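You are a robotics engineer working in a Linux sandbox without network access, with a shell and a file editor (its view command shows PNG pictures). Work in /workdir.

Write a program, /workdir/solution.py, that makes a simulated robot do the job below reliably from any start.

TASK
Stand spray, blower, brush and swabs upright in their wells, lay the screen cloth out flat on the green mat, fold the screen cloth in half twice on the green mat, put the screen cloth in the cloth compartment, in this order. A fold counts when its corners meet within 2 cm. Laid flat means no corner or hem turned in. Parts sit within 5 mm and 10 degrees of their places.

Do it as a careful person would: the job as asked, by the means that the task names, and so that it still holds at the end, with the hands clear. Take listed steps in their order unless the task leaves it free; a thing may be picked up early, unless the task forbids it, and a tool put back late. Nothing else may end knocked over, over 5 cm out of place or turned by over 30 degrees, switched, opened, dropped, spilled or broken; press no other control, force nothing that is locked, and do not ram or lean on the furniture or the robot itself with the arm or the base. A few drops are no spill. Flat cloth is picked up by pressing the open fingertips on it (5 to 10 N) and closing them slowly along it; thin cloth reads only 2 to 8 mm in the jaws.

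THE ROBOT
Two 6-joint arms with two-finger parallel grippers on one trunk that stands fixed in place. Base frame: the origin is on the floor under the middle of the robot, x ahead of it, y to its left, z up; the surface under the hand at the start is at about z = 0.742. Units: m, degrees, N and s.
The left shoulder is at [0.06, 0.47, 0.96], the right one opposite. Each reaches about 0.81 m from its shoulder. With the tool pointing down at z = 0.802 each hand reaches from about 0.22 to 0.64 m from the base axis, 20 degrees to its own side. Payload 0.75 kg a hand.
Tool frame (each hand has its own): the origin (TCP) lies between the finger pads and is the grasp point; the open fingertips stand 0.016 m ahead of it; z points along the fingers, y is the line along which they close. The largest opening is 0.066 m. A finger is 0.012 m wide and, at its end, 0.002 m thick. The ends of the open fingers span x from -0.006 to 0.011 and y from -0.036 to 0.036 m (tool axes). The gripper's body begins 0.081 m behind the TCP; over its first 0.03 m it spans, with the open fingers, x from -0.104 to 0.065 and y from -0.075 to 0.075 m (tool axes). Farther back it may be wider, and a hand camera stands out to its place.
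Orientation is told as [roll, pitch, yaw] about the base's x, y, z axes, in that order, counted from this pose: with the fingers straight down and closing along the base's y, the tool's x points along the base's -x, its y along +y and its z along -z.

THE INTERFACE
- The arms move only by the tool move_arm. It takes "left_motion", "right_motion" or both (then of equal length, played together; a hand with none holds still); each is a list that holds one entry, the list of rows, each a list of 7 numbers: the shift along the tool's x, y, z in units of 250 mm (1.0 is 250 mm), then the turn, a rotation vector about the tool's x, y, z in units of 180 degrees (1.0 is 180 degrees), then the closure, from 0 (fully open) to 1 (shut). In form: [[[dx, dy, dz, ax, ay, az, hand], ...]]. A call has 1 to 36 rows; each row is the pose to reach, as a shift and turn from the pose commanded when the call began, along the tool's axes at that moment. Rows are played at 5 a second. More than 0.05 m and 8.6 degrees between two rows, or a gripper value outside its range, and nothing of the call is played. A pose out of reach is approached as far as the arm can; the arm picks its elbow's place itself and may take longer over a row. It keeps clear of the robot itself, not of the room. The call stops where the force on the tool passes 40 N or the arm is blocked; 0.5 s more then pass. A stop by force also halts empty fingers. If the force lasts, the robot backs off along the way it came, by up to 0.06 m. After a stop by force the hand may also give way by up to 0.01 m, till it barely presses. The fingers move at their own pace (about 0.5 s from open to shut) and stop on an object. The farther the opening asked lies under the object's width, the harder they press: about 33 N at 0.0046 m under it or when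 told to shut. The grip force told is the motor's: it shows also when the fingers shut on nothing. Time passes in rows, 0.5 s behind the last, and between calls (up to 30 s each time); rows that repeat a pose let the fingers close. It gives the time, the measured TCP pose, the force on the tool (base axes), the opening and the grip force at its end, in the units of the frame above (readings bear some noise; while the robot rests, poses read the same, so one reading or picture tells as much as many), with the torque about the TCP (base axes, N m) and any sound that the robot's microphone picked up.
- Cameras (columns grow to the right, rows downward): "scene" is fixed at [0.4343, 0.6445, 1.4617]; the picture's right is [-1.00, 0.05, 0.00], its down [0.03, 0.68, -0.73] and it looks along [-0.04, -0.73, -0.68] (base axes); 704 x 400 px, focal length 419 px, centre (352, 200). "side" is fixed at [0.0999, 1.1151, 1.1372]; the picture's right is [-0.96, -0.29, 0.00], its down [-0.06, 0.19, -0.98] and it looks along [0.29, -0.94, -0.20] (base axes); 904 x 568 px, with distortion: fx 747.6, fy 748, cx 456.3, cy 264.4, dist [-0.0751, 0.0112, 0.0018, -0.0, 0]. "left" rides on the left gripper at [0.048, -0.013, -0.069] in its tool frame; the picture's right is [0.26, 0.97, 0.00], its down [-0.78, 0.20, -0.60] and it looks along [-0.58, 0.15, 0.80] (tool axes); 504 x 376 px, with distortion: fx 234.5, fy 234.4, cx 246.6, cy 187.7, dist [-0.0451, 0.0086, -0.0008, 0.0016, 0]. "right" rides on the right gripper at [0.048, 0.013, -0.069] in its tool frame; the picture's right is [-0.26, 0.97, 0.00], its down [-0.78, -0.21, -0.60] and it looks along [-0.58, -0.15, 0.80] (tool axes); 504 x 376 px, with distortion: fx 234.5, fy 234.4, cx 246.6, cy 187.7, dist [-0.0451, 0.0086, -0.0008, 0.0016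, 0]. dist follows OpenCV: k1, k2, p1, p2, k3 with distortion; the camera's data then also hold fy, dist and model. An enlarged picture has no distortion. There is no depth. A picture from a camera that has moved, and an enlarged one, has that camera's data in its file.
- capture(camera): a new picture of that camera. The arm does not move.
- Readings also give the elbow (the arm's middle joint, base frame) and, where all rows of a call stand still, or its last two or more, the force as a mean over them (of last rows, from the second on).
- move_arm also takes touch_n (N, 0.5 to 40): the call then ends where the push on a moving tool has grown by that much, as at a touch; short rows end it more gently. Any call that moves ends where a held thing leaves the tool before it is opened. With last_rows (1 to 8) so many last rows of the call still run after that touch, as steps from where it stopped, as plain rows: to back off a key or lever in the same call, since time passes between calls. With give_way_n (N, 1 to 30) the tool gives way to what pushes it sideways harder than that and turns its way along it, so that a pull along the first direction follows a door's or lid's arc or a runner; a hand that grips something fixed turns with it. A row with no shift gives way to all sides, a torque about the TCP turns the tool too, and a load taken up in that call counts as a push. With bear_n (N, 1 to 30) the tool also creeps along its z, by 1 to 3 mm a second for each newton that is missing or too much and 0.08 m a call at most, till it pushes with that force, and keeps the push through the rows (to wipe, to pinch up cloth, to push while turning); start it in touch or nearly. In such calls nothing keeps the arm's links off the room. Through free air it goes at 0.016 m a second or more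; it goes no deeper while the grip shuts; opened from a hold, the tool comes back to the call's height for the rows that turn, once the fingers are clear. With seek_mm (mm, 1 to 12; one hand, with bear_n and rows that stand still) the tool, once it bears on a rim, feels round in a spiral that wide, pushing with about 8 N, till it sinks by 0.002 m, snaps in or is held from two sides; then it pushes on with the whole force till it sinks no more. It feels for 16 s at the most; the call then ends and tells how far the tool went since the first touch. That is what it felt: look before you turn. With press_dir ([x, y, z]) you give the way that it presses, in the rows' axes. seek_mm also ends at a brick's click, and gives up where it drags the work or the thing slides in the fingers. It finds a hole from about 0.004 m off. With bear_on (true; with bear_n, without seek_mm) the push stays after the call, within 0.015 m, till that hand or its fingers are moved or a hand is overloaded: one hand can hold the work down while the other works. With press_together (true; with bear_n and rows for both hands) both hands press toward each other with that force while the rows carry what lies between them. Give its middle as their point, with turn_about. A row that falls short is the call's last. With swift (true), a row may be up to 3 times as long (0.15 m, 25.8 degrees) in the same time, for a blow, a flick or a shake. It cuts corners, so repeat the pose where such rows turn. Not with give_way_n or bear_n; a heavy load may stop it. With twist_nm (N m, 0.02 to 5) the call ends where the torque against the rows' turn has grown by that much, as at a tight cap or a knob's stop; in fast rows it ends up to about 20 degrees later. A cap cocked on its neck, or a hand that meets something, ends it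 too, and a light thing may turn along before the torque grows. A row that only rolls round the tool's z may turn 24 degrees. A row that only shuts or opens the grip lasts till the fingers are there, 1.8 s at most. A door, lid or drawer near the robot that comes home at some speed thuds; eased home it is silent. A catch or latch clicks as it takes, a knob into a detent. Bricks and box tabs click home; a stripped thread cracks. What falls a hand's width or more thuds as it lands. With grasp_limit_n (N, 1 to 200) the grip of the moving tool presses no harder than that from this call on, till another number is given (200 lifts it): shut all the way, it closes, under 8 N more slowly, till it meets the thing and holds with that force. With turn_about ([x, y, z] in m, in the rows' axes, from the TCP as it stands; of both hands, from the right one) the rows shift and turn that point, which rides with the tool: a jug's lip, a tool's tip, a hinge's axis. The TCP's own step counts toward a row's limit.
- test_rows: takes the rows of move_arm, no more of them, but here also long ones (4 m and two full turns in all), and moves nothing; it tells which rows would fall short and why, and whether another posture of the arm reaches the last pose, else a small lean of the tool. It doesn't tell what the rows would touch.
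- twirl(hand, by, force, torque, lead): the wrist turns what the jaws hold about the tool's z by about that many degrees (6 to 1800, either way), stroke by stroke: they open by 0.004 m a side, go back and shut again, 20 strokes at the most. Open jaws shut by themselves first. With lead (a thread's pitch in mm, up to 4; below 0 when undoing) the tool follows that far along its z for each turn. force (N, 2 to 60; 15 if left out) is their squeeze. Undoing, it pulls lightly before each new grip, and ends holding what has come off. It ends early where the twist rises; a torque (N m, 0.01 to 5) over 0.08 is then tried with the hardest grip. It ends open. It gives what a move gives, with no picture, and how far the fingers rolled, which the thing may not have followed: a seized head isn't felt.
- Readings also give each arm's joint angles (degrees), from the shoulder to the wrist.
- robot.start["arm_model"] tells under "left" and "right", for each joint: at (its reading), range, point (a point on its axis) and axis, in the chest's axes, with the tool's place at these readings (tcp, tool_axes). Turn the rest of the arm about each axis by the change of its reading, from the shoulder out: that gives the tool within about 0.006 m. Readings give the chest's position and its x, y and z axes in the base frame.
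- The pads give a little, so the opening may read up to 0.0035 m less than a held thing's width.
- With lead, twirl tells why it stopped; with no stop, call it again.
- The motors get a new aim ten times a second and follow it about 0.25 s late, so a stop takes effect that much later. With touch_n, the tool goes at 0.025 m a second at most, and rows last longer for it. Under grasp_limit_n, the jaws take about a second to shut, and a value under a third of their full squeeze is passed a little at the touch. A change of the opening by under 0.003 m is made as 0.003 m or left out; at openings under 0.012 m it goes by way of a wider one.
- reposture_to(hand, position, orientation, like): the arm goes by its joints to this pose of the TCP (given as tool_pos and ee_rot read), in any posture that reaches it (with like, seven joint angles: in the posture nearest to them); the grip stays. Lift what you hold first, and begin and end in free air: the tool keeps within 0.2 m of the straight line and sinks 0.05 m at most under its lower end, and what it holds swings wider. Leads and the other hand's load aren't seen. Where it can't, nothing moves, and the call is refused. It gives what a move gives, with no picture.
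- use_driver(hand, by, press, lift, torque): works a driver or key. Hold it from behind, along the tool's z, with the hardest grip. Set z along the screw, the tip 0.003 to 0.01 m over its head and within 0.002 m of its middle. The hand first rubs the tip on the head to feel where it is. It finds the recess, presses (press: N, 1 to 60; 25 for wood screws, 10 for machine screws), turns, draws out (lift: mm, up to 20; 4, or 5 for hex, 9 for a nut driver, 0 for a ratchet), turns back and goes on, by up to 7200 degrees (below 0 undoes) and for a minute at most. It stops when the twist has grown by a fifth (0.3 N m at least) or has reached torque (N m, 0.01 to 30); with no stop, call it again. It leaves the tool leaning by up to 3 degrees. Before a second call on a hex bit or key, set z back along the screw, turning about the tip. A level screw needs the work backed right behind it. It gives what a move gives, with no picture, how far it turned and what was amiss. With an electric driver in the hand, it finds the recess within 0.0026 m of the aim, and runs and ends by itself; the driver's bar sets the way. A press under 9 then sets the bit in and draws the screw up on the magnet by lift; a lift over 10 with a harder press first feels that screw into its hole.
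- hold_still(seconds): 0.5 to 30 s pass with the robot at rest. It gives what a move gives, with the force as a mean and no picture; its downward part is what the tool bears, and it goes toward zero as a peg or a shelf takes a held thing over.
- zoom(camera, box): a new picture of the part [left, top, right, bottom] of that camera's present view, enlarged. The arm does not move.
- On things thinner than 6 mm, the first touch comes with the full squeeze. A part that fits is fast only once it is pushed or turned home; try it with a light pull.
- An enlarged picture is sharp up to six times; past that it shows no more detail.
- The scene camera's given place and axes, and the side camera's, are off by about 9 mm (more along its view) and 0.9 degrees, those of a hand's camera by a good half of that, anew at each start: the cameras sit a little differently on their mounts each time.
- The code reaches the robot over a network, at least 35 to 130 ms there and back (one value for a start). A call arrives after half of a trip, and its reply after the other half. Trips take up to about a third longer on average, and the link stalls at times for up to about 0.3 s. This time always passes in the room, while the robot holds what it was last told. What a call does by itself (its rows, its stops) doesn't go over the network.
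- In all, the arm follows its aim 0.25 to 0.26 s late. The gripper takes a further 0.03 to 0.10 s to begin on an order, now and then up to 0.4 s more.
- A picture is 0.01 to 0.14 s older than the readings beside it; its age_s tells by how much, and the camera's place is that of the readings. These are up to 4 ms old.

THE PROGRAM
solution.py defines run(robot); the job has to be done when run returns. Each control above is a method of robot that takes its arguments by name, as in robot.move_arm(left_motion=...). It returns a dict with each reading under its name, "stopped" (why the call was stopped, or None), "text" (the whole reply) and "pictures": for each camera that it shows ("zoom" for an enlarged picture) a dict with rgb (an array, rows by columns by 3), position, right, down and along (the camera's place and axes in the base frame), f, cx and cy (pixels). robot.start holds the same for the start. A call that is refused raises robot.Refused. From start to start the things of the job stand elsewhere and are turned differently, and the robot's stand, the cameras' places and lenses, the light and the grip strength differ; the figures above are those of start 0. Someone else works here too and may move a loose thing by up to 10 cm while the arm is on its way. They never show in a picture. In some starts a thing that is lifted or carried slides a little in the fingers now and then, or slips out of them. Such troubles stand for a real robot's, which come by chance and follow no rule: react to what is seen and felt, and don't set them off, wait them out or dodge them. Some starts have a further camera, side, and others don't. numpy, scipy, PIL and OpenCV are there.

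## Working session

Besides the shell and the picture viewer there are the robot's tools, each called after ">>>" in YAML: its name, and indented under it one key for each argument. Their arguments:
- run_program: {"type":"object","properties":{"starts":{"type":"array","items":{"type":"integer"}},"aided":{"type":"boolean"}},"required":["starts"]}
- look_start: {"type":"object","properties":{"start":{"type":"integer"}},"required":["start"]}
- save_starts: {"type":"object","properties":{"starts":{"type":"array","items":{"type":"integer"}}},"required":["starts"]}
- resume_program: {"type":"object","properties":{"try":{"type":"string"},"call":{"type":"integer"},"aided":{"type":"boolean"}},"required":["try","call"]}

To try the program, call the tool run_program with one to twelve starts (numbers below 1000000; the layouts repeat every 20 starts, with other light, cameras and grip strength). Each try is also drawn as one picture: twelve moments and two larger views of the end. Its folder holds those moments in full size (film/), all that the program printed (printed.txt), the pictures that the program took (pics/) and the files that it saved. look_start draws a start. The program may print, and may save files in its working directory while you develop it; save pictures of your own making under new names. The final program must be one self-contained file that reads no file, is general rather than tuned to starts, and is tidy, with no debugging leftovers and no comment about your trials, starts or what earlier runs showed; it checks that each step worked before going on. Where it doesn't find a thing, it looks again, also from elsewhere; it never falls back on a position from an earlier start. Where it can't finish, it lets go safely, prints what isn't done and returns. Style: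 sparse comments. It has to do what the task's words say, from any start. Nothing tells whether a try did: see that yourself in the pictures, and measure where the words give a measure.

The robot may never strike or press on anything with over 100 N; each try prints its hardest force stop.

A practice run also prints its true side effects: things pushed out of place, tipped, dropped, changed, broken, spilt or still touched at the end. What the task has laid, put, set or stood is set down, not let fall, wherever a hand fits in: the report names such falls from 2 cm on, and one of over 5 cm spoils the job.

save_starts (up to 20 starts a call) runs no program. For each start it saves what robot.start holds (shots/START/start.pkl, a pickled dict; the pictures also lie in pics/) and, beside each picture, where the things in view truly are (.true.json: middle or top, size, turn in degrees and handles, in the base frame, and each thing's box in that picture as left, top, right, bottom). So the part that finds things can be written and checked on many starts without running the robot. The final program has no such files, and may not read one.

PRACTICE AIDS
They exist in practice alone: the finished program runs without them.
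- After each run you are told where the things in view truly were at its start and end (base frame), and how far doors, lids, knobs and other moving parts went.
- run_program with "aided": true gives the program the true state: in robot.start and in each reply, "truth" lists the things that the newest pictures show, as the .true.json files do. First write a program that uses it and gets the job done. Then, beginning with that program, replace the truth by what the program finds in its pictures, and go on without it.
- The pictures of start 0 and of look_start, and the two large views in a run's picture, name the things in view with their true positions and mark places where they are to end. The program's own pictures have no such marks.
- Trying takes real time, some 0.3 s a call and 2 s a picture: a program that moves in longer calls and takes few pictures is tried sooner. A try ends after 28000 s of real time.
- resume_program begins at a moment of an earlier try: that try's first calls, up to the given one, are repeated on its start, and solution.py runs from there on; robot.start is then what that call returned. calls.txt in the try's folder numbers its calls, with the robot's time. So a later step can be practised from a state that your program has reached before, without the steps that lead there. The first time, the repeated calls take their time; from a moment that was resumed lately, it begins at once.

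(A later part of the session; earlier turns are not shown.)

```bash
cd /workdir; cat src/a_geometry.py src/b_arms.py
```

```text
"""Packs a cleaning kit: four upright items into their wells, then the cloth, flattened and folded twice."""
import itertools

import cv2
import numpy as np
from scipy.ndimage import gaussian_filter, map_coordinates
from scipy.optimize import least_squares
from scipy.spatial import cKDTree
from scipy.spatial.transform import Rotation

HANDS = ("left", "right")
TABLE_Z = 0.740
MAT_Z = 0.742
UP = np.array([0.0, 0.0, 1.0])
POINTING_DOWN = np.diag([-1.0, 1.0, -1.0])
JAW = 0.066
TIP = 0.016


class GiveUp(Exception):
    """A step could not be done."""


class Lost(Exception):
    """A thing is not where it should be, on the table or in a hand."""


# ---------------------------------------------------------------- geometry

def norm(v):
    return np.linalg.norm(v, axis=-1)


def unit(v):
    v = np.asarray(v, float)
    return v / np.maximum(norm(v), 1e-12)[..., None]


def rotation(vector):
    return cv2.Rodrigues(np.asarray(vector, float))[0]


def turn_between(a, b):
    """Rotation vector, in base axes, that takes orientation a to b."""
    return Rotation.from_matrix(b @ a.T).as_rotvec()


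def yawed(degrees):
    return rotation(UP * np.radians(degrees))


def facing(heading, lean=0.0, spin=0.0):
    """Fingers down, rolled by spin, then leaning towards the heading."""
    return yawed(heading) @ rotation([0, -np.radians(lean), 0]) @ yawed(spin) @ POINTING_DOWN


def tilt_of(pose):
    """Rotation vector that takes fingers pointing down to those of the pose."""
    axis = np.cross(-UP, pose[1][:, 2])
    return unit(axis) * np.arctan2(norm(axis), -pose[1][2, 2])


def lean_of(pose):
    return np.degrees(norm(tilt_of(pose)))


def raised(pose, height):
    return pose[0] + height * UP, pose[1]


def tip_of(pose):
    return pose[0] + TIP * pose[1][:, 2]


def bearing(v):
    return np.degrees(np.arctan2(v[1], v[0]))


def towards(degrees):
    return np.array([np.cos(np.radians(degrees)), np.sin(np.radians(degrees))])


def wrap(degrees, period=360.0):
    return (degrees + period / 2) % period - period / 2


def at(xy, z):
    return np.array([xy[0], xy[1], z], float)


def left_of(v):
    return np.stack([-v[..., 1], v[..., 0]], -1)


def blobs(mask, least=1):
    """Connected parts of a mask, largest first."""
    count, labels, stats, _ = cv2.connectedComponentsWithStats(mask.astype(np.uint8))
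    order = 1 + np.argsort(-stats[1:, cv2.CC_STAT_AREA])
    return [labels == k for k in order if stats[k, cv2.CC_STAT_AREA] >= least]


def morph(mask, operation, size):
    kernel = cv2.getStructuringElement(cv2.MORPH_ELLIPSE, (size, size))
    return cv2.morphologyEx(mask.astype(np.uint8), operation, kernel) > 0


def sample(image, pixels, outside=np.nan):
    where = np.moveaxis(np.asarray(pixels)[..., ::-1], -1, 0)
    return map_coordinates(image, where, order=1, cval=outside)


class View:
    """A picture and the pose of the camera that took it."""

    def __init__(self, picture):
        self.rgb, self.cache = picture["rgb"], {}
        self.size = np.array(self.rgb.shape[1::-1])
        self.focal = np.array([picture["f"], picture.get("fy", picture["f"])])
        self.centre = np.array([picture["cx"], picture["cy"]]) - 0.5
        self.dist = np.asarray(picture.get("dist", np.zeros(5)), float)
        u, _, v = np.linalg.svd(np.array([picture["right"], picture["down"], picture["along"]]).T)
        self.told = (np.array(picture["position"], float), u @ v)
        self.position, self.axes = self.told

    def project(self, points, pose=None):
        position, axes = pose or (self.position, self.axes)
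        c = (np.asarray(points) - position) @ axes
        depth = np.maximum(c[..., 2], 1e-4)
        x, y = c[..., 0] / depth, c[..., 1] / depth
        k1, k2, p1, p2, k3 = self.dist
        r = np.minimum(x * x + y * y, 3.0)
        s = 1 + r * (k1 + r * (k2 + r * k3))
        near = r < 3.0
        xd = x * s + near * (2 * p1 * x * y + p2 * (r + 2 * x * x))
        yd = y * s + near * (p1 * (r + 2 * y * y) + 2 * p2 * x * y)
        return np.stack([xd, yd], -1) * self.focal + self.centre

    def rays(self, pixels):
        pixels = np.asarray(pixels, float)
        flat = ((pixels - self.centre) / self.focal).reshape(-1, 1, 2)
        flat = cv2.undistortPoints(flat, np.eye(3), self.dist).reshape(pixels.shape)
        return unit(np.concatenate([flat, np.ones(flat.shape[:-1] + (1,))], -1) @ self.axes.T)

    def on_plane(self, pixels, z):
        rays = self.rays(pixels)
        return self.position + rays * ((z - self.position[2]) / np.minimum(rays[..., 2:], -1e-3))

    def scale(self, point):
        """Pixels to the metre at this point."""
        return self.focal[0] / norm(point - self.position)

    def inside(self, pixels, margin=0):
        return np.all((pixels >= margin) & (pixels <= self.size - 1 - margin), -1)

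    def shows(self, points):
        """Whether points are in the picture and not behind an arm or the camera's own fingers."""
        rays = unit(points - self.position)
        free = self.inside(self.project(points), 2)
        for centre, radius in self.balls:
            free &= rays @ (centre - self.position) < np.sqrt(max(norm(centre - self.position) ** 2 - radius ** 2, 0))
        if self.tool is not None:
            eye, rays = (self.position - self.tool[0]) @ self.tool[1], rays @ self.tool[1]
            depth = (points - self.tool[0]) @ self.tool[1][:, 2]
            for back in np.linspace(0, 0.075, 22):
                p = eye + rays * ((TIP + 0.003 - back - eye[2]) / np.maximum(rays[..., 2:], 0.01))
                beyond = abs(p[..., 1]) - self.gap / 2
                free &= ((depth < p[..., 2]) | (abs(p[..., 0] - 0.001) > 0.009 + 0.2 * back)
                         | (beyond < -0.0015) | (beyond > 0.008 + 0.6 * back))
        return free

    def logs(self, blur):
        if blur not in self.cache:
            self.cache[blur] = cv2.split(np.log(cv2.GaussianBlur(self.rgb.astype(np.float32), (0, 0), blur) + 3))
        return self.cache[blur]

    def colours(self, blur=0.8):
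        """Log brightness and the log ratios red/green and blue/green."""
        red, green, blue = self.logs(blur)
        return (red + green + blue) / 3, red - green, blue - green


class Raster:
    """A grid on a level plane, onto which views are warped. Rows run along x, columns along y."""

    def __init__(self, low, high, step):
        self.low, self.step = np.asarray(low, float), step
        self.shape = tuple(np.ceil((np.asarray(high) - self.low) / step).astype(int))
        self.xy = self.low + np.moveaxis(np.indices(self.shape), 0, -1) * step

    def warp(self, view, image, z, outside=0):
        pixels = view.project(np.dstack([self.xy, np.full(self.shape, z)]))
        pixels = np.clip(pixels, -1e4, 1e4).astype(np.float32)
        return cv2.remap(image.astype(np.float32), pixels, None, cv2.INTER_LINEAR, borderValue=[outside] * 3)

    def cells(self, xy):
        """Points as (column, row), the order that OpenCV uses."""
        return ((np.asarray(xy)[..., :2] - self.low) / self.step)[..., ::-1]

    def points(self, cells):
        return self.low + np.asarray(cells, float)[..., ::-1] * self.step
# ---------------------------------------------------------------- arms

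JOINTS = [0, 1, 3, 4, 5, 6]
# How far each joint trails its aim, by friction and by droop: a fixed part and a part per N m.
FRICTION = np.radians([[0.17, 0.50, 0.48, 0.17, 0.24, 0.20], [0, 0.10, 0, 0, 0, 0]])
DROOP = np.radians([[0, 0.25, 0, 0, 0, 0], [0, 0.17, 0.11, 0.7, 0.38, 0]])
# Error terms of an arm: joint zeros, sag per N m, stand shift, camera shift, camera turn.
ERROR_MEAN = np.r_[np.zeros(6), np.radians([0, 0.04, 0.13, 0, -0.3, 0]), np.zeros(9)]
ERROR_SPREAD = np.r_[np.radians([1, 1, 1, 3, 1.5, 3]), np.radians([0.01, 0.03, 0.05, 0.3, 0.2, 0.1]),
                     [0.003] * 3, [0.005] * 3, np.radians([0.5] * 3)]


class Arm:
    """Kinematics of one arm, with the errors between its readings and its true pose."""

    def __init__(self, side, start):
        model = start["arm_model"][side]
        chest, chest_axes = np.array(start["chest position"]), np.array(start["chest axes"]).T
        self.side = side
        self.zero = np.radians(model["at"])[JOINTS]
        self.limits = np.radians(model["range"])[JOINTS]
        self.pivots = chest + np.array(model["point"])[JOINTS] @ chest_axes.T
        self.hinges = unit(np.array(model["axis"])[JOINTS] @ chest_axes.T)
        u, _, v = np.linalg.svd(chest_axes @ np.array(model["tool_axes"]).T)
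        self.home = (chest + chest_axes @ model["tcp"], u @ v)
        self.shoulder = self.pivots[1]
        self.hand_length = norm(self.home[0] - self.pivots[4])
        self.links = norm(np.diff(self.pivots[[1, 2, 4]], axis=0))
        self.span = self.links.sum()
        upper, lower = unit(np.diff(self.pivots[[1, 2, 4]], axis=0))
        self.straight_elbow = self.zero[2] - np.arccos(upper @ lower)
        position, axes = View(start["pictures"][side]).told
        tcp = np.array(start[side + "_tool_pos"])
        self.mount = (self.home[1].T @ (position - tcp), self.home[1].T @ axes)
        self.errors = ERROR_MEAN.copy()
        self.joints = self.zero.copy()
        self.read(start)
        self.wanted = self.joints.copy()
        self.aim = self.forward(self.joints)[:2]
        self.aim_known = False
        self.goal = self.pose
        self.closure = float(np.clip(1 - self.gap / JAW, 0, 1))

    def forward(self, joints):
        turn, shift, pivots, hinges = np.eye(3), np.zeros(3), [], []
        for pivot, hinge, angle in zip(self.pivots, self.hinges, joints - self.zero):
            pivots.append(turn @ pivot + shift)
            hinges.append(turn @ hinge)
            step = rotation(hinge * angle)
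            shift = shift + turn @ (pivot - step @ pivot)
            turn = turn @ step
        return turn @ self.home[0] + shift, turn @ self.home[1], np.array(pivots), np.array(hinges)

    def inverse(self, position, axes, joints):
        stretch = position - self.hand_length * axes[:, 2] - self.shoulder
        position = position - unit(stretch) * max(0.0, norm(stretch) - self.span + 0.001)
        for _ in range(25):
            p, r, pivots, hinges = self.forward(joints)
            miss = np.r_[position - p, turn_between(r, axes)]
            if norm(miss) < 2e-5:
                break
            jacobian = np.vstack([np.cross(hinges, p - pivots).T, hinges.T])
            step = np.linalg.solve(jacobian.T @ jacobian + 1e-5 * np.eye(6), jacobian.T @ miss)
            joints = joints + step * min(1.0, 0.3 / norm(step))
            joints[2] = max(joints[2], self.straight_elbow + 0.05)
        return joints

    def torques(self, joints):
        tcp, axes, pivots, hinges = self.forward(joints)
        centres = np.array([pivots[0], *((pivots[1:5] + pivots[2:6]) / 2), tcp - axes @ [0.01, 0, 0.095]])
        weights = -9.81 * np.outer([0, 0.8, 0.35, 0.4, 0.12, 0.55], UP)
        return np.array([np.cross(centres[j:] - pivots[j], weights[j:]).sum(0) @ hinges[j] for j in range(6)])

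    def servo_aim(self, joints, way):
        """The joint aim that brings the arm to these joints when it moves this way (-1 to 1 for each)."""
        load = self.torques(joints)
        return joints - DROOP[0] - DROOP[1] * load + way * (FRICTION[0] + FRICTION[1] * abs(load))

    def true_pose(self, joints, errors=None, torques=None):
        errors = self.errors if errors is None else errors
        torques = self.torques(joints) if torques is None else torques
        position, axes = self.forward(joints + errors[:6] + errors[6:12] * torques)[:2]
        return position + errors[12:15], axes

    def joints_for(self, pose, seed):
        """The joint readings at which the tool truly has this pose."""
        joints = self.inverse(pose[0] - self.errors[12:15], pose[1], seed + self.errors[:6]) - self.errors[:6]
        return joints - self.errors[6:12] * self.torques(joints)

    def camera(self, tool, errors=None):
        errors = self.errors if errors is None else errors
        return (tool[0] + tool[1] @ (self.mount[0] + errors[15:18]),
                tool[1] @ rotation(errors[18:21]) @ self.mount[1])

    def joints_of(self, view):
        axes = view.told[1] @ self.mount[1].T
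        return self.inverse(view.told[0] - axes @ self.mount[0], axes, self.joints)

    def read(self, reply):
        axes = Rotation.from_euler("xyz", reply[self.side + "_ee_rot"], degrees=True).as_matrix() @ POINTING_DOWN
        rough = np.radians(reply[self.side + "_joint angles"])[JOINTS]
        self.joints = self.inverse(np.array(reply[self.side + "_tool_pos"]), axes, rough)
        self.gap = reply[self.side + "_finger_gap"]

    @property
    def pose(self):
        return self.true_pose(self.joints)

    def outward(self, point):
        return bearing(np.asarray(point)[:2] - self.shoulder[:2])

    def can(self, pose):
        """Whether the pose is in reach, clear of the joints' ends and of a straight wrist."""
        position, axes = pose
        stretch = position - self.hand_length * axes[:, 2] - self.shoulder
        length, (upper, lower) = norm(stretch), self.links
        if not 0.19 < length < self.span - 0.014:
            return False
        rise = np.arcsin(stretch[2] / length)
        raised = rise + np.arccos((upper ** 2 + length ** 2 - lower ** 2) / (2 * upper * length))
        slope = rise - np.arccos((lower ** 2 + length ** 2 - upper ** 2) / (2 * lower * length))
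        out = unit(at(stretch, 0))
        forearm = out * np.cos(slope) + UP * np.sin(slope)
        hinge = unit(np.cross(forearm, axes[:, 2]))
        return (raised > np.radians(11) and hinge @ np.cross(UP, out) > -0.5 and hinge @ axes[:, 1] > -0.93
                and np.cos(np.radians(119)) < forearm @ axes[:, 2] < np.cos(np.radians(20)))

    def reach(self, point, yaw=None, least=0, most=70, ahead=0.0):
        """The pose at a point that leans outward no more than it has to, or None."""
        out = self.outward(point)
        for lean in np.arange(least, most + 0.1, 2):
            axes = facing(out, lean, 0 if yaw is None else yaw - out)
            if self.can((point - ahead * axes[:, 2], axes)):
                return point - ahead * axes[:, 2], axes
        return None

    def level(self, point, yaw):
        """The most upright pose that has both fingertips at the height of the point, or None."""
        for lean in sorted(range(-30, 41, 2), key=abs):
            axes = facing(yaw, lean)
            if self.can((point - TIP * axes[:, 2], axes)):
                return point - TIP * axes[:, 2], axes
        return None

    def bulk(self):
        """Balls, as (centre, radius), that enclose the arm and the hand."""
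        tcp, axes = self.pose
        joints = self.forward(self.joints + self.errors[:6])[2][[1, 2, 4]]
        chain = np.vstack([self.shoulder - 0.1 * UP, joints, tcp - 0.12 * axes[:, 2]])
        balls = [(p, 0.07) for a, b in zip(chain, chain[1:]) for p in np.linspace(a, b, 6)]
        return balls + [(tcp + axes @ [x, 0, z], radius) for x, z, radius in (
            (-0.05, -0.13, 0.1), (0.02, -0.11, 0.09), (0.06, -0.075, 0.045), (0, -0.055, 0.03 + self.gap / 2),
            (0, -0.025, 0.02 + self.gap / 2), (0, 0.003, 0.015 + self.gap / 2))]

    def above(self, pose, height):
        """A pose higher up with the same yaw."""
        return self.reach(pose[0] + height * UP, self.yaw(pose)) or (pose[0] + height * UP, pose[1])

    def yaw(self, pose):
        return bearing(-(rotation(-tilt_of(pose)) @ pose[1])[:, 0])

    def blend(self, a, b, part):
        """Orientation between two poses; the roll goes the way round that the wrist allows."""
        def split(pose):
            out = self.outward(pose[0])
            return np.r_[tilt_of(pose), out + wrap(self.yaw(pose) - out)]
        mixed = split(a) * (1 - part) + split(b) * part
        return rotation(mixed[:3]) @ facing(mixed[3])

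    def line(self, start, end, count):
        return [(start[0] + (end[0] - start[0]) * k / count, self.blend(start, end, k / count))
                for k in range(1, count + 1)]

    def rows_needed(self, start, end, speed):
        path = [start] + self.line(start, end, 4)
        turn = sum(norm(turn_between(a[1], b[1])) for a, b in zip(path, path[1:]))
        return max(1, int(np.ceil(max(norm(end[0] - start[0]) / (speed / 5), np.degrees(turn) / 6.5))))


class Rig:
    """The robot, moved and looked through in true coordinates."""

    def __init__(self, robot):
        self.robot = robot
        self.arms = {side: Arm(side, robot.start) for side in HANDS}
        self.scene = View(robot.start["pictures"]["scene"]).told
        self.reply = robot.start

    def take(self, reply):
        self.reply = reply
        for arm in self.arms.values():
            arm.read(reply)
        return reply

    def send(self, plans, **options):
        """Plays lists of (joint aims, closure). Gives the reason of a stop, or None."""
        rows = {side: [(*self.arms[side].forward(q)[:2], closure) for q, closure in plan]
                for side, plan in plans.items()}
        last = {side: self.arms[side].aim for side in plans}
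        steps = []
        for row in zip(*rows.values()):
            row = dict(zip(rows, row))
            turns = {side: turn_between(last[side][1], row[side][1]) for side in row}
            longest = max(max(norm(row[s][0] - last[s][0]) / 0.049, norm(turns[s]) / 0.147) for s in row)
            parts = 1 + int(longest / (3 if options.get("swift") else 1))
            for part in np.arange(1, parts + 1) / parts:
                steps.append({s: (last[s][0] + (row[s][0] - last[s][0]) * part,
                                  rotation(turns[s] * part) @ last[s][1], row[s][2]) for s in row})
            last = row
        for chunk in np.array_split(np.arange(len(steps)), -(-len(steps) // 36)):
            motions = {}
            for side in plans:
                origin, axes = self.arms[side].aim
                motions[side + "_motion"] = [[
                    [*map(float, axes.T @ (p - origin) / 0.25), *map(float, axes.T @ turn_between(axes, r) / np.pi),
                     float(np.clip(closure, 0, 1))] for p, r, closure in (steps[k][side] for k in chunk)]]
            stopped = self.take(self.robot.move_arm(**motions, **options))["stopped"]
            for side in plans:
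                arm = self.arms[side]
                arm.aim, arm.closure = steps[chunk[-1]][side][:2], steps[chunk[-1]][side][2]
                if stopped:
                    arm.aim, arm.goal, arm.wanted = arm.forward(arm.joints)[:2], arm.pose, arm.joints
                    arm.aim_known = False
            if stopped:
                return stopped
        return None

    def follow(self, paths, closures=None, relax=True, **options):
        """Follows equally long lists of true poses, leading each joint by its friction."""
        plans = {}
        for side, path in paths.items():
            arm = self.arms[side]
            joints, ways = [arm.wanted], [np.zeros(6)]
            for pose in path:
                joints.append(arm.joints_for(pose, joints[-1]))
                ways.append(np.clip(ways[-1] + (joints[-1] - joints[-2]) / np.radians(0.3), -1, 1))
            shut = np.broadcast_to((closures or {}).get(side, arm.closure), len(path))
            plans[side] = [(arm.servo_aim(q, way), c) for q, way, c in zip(joints[1:], ways[1:], shut)]
            if relax:
                plans[side] += [plans[side][-1]] * 2 + [(arm.servo_aim(joints[-1], 0), shut[-1])]
            arm.goal, arm.wanted = path[-1], joints[-1]
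        return self.send(plans, **options)

    def move(self, speed=0.17, closures=None, relax=True, **routes):
        """Goes in straight lines through a pose, or a list of poses, for each hand given."""
        routes = {side: route if isinstance(route, list) else [route] for side, route in routes.items()}
        paths = {side: [self.arms[side].goal] for side in routes}
        for side in routes:
            arm = self.arms[side]
            if not arm.aim_known and arm.goal[0][2] > TABLE_Z + 0.04:
                self.synchronise(side)
        for leg in zip(*routes.values()):
            count = max(self.arms[side].rows_needed(paths[side][-1], end, speed) for side, end in zip(routes, leg))
            for side, end in zip(routes, leg):
                paths[side] += self.arms[side].line(paths[side][-1], end, count)
        stopped = self.follow({side: path[1:] for side, path in paths.items()}, closures, relax)
        for side in routes:
            arm = self.arms[side]
            if abs(arm.wanted - arm.joints).max() > np.radians(2.5) or norm(arm.pose[0] - arm.goal[0]) > 0.009:
                arm.aim_known = False
        return stopped

    def settle(self, *sides, within=0.0012):
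        """Nudges the joints until the tools are at their goals."""
        extra = {side: np.zeros(6) for side in sides}
        for side in sides:
            if not self.arms[side].aim_known and self.arms[side].goal[0][2] > TABLE_Z + 0.04:
                self.synchronise(side)
        for _ in range(4):
            plans = {}
            for side in sides:
                arm = self.arms[side]
                miss = arm.wanted - arm.joints
                if norm(arm.pose[0] - arm.goal[0]) > within or norm(miss) > np.radians(1.0):
                    extra[side] = np.where(extra[side] * miss > 0, extra[side], 0) + 0.7 * miss.clip(-0.02, 0.02)
                    push = arm.servo_aim(arm.wanted + extra[side], 0.9 * np.tanh(miss / np.radians(0.04)))
                    plans[side] = [(push, arm.closure)] * 3 + [(arm.servo_aim(arm.wanted, 0), arm.closure)]
            if not plans or self.send(plans):
                return

    def home_in(self, side, poses):
        """Goes through poses that lie close together, adding at each what the joints fell short by before."""
        arm, way, extra = self.arms[side], np.zeros(6), np.zeros(6)
        for pose in poses:
            joints = arm.joints_for(pose, arm.wanted)
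            way = np.clip(way + (joints - arm.wanted) / np.radians(0.3), -1, 1)
            arm.goal, arm.wanted = pose, joints
            if self.send({side: [(arm.servo_aim(joints + extra, way), arm.closure)] * 2}):
                raise Lost
            extra += 0.7 * (joints - arm.joints).clip(-0.01, 0.01)
            log("  home", ((arm.pose[0] - pose[0]) * 1000).round(1), np.degrees(arm.joints - joints).round(2))

    def synchronise(self, side):
        """Makes the controller's aim known again; only in free air."""
        arm = self.arms[side]
        position, axes = arm.forward(arm.servo_aim(arm.wanted, 0))[:2]
        angles = Rotation.from_matrix(axes @ POINTING_DOWN).as_euler("xyz", degrees=True)
        like = np.zeros(7)
        like[JOINTS] = np.degrees(arm.wanted)
        try:
            self.take(self.robot.reposture_to(hand=side, position=position.tolist(), orientation=angles.tolist(),
                                              like=like.tolist()))
            arm.aim, arm.aim_known = (position, axes), True
        except self.robot.Refused:
            pass

    def jaws(self, openings, rows=2, **options):
        """Sets the opening, in metres, of each hand given."""
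        plans = {}
        for side, opening in openings.items():
            arm = self.arms[side]
            still = arm.inverse(*arm.aim, arm.wanted)
            plans[side] = [(still, closure) for closure in np.linspace(arm.closure, 1 - opening / JAW, rows + 1)[1:]]
        return self.send(plans, **options)

    def press(self, side, force, opening=None, rows=3, way=-UP, **options):
        """Bears with a force, straight down unless told otherwise, and may close the fingers meanwhile."""
        arm = self.arms[side]
        opening = JAW * (1 - arm.closure) if opening is None else opening
        aim = arm.aim
        stopped = self.jaws({side: opening}, rows, bear_n=force, press_dir=(way @ aim[1]).tolist(), **options)
        if not stopped:
            arm.aim = (aim[0] + way * (way @ (arm.forward(arm.joints)[0] - aim[0])), aim[1])
        arm.goal, arm.wanted, arm.aim_known = arm.pose, arm.joints, False
        return stopped

    def look(self, camera, box=None):
        if box is None:
            view = View(self.robot.capture(camera=camera)["pictures"][camera])
        else:
            view = View(self.robot.zoom(camera=camera, box=[int(v) for v in box])["pictures"]["zoom"])
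        view.camera, view.tool = camera, None
        view.balls = [ball for side in HANDS if side != camera for ball in self.arms[side].bulk()]
        if camera == "scene":
            view.position, view.axes = self.scene
        else:
            arm = self.arms[camera]
            view.joints, view.gap = arm.joints_of(view), arm.gap
            view.tool = arm.true_pose(view.joints)
            view.position, view.axes = arm.camera(view.tool)
        return view

    def look_at(self, camera, points, margin=1.15):
        """An enlarged picture that takes in these points."""
        frame = View(self.robot.start["pictures"][camera])
        pose = self.scene if camera == "scene" else self.arms[camera].camera(self.arms[camera].pose)
        pixels = np.clip(frame.project(points, pose), 0, frame.size)
        low, high = pixels.min(0), pixels.max(0)
        half = frame.size / 2 * np.clip(((high - low) * margin / frame.size).max(), 1 / 6, 1)
        middle = np.clip((low + high) / 2, half, frame.size - half)
        if half[0] > 0.45 * frame.size[0]:
            return self.look(camera)
        return self.look(camera, np.round(np.r_[middle - half, middle + half]))

    def lift(self, *sides, height=0.87):
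        """Raises those hands straight up that are lower than this."""
        low = {side: self.arms[side].goal for side in sides if self.arms[side].goal[0][2] < height - 0.01}
        if low:
            self.move(relax=False, **{side: [(pose[0] + 0.03 * UP, pose[1]), self.arms[side].above(pose, max(height - pose[0][2], 0.03))]
                                      for side, pose in low.items()})

    def vantage(self, side, target, distance):
        """A pose from which the hand's camera sees the target between the open fingers."""
        arm = self.arms[side]
        for lean in range(0, 62, 3):
            axes = facing(arm.outward(target), lean)
            pose = (target - axes @ (arm.mount[0] + distance * unit([-0.42, 0, 1])), axes)
            if arm.can(pose):
                return pose
        return self.parked(side)

    def parked(self, side):
        arm = self.arms[side]
        out = 12.0 if side == "left" else 0.0
        return at(arm.shoulder[:2] + 0.27 * towards(out), 1.03), facing(out)

    def park(self, *sides):
        self.move(speed=0.22, **{side: self.parked(side) for side in sides or HANDS})
```

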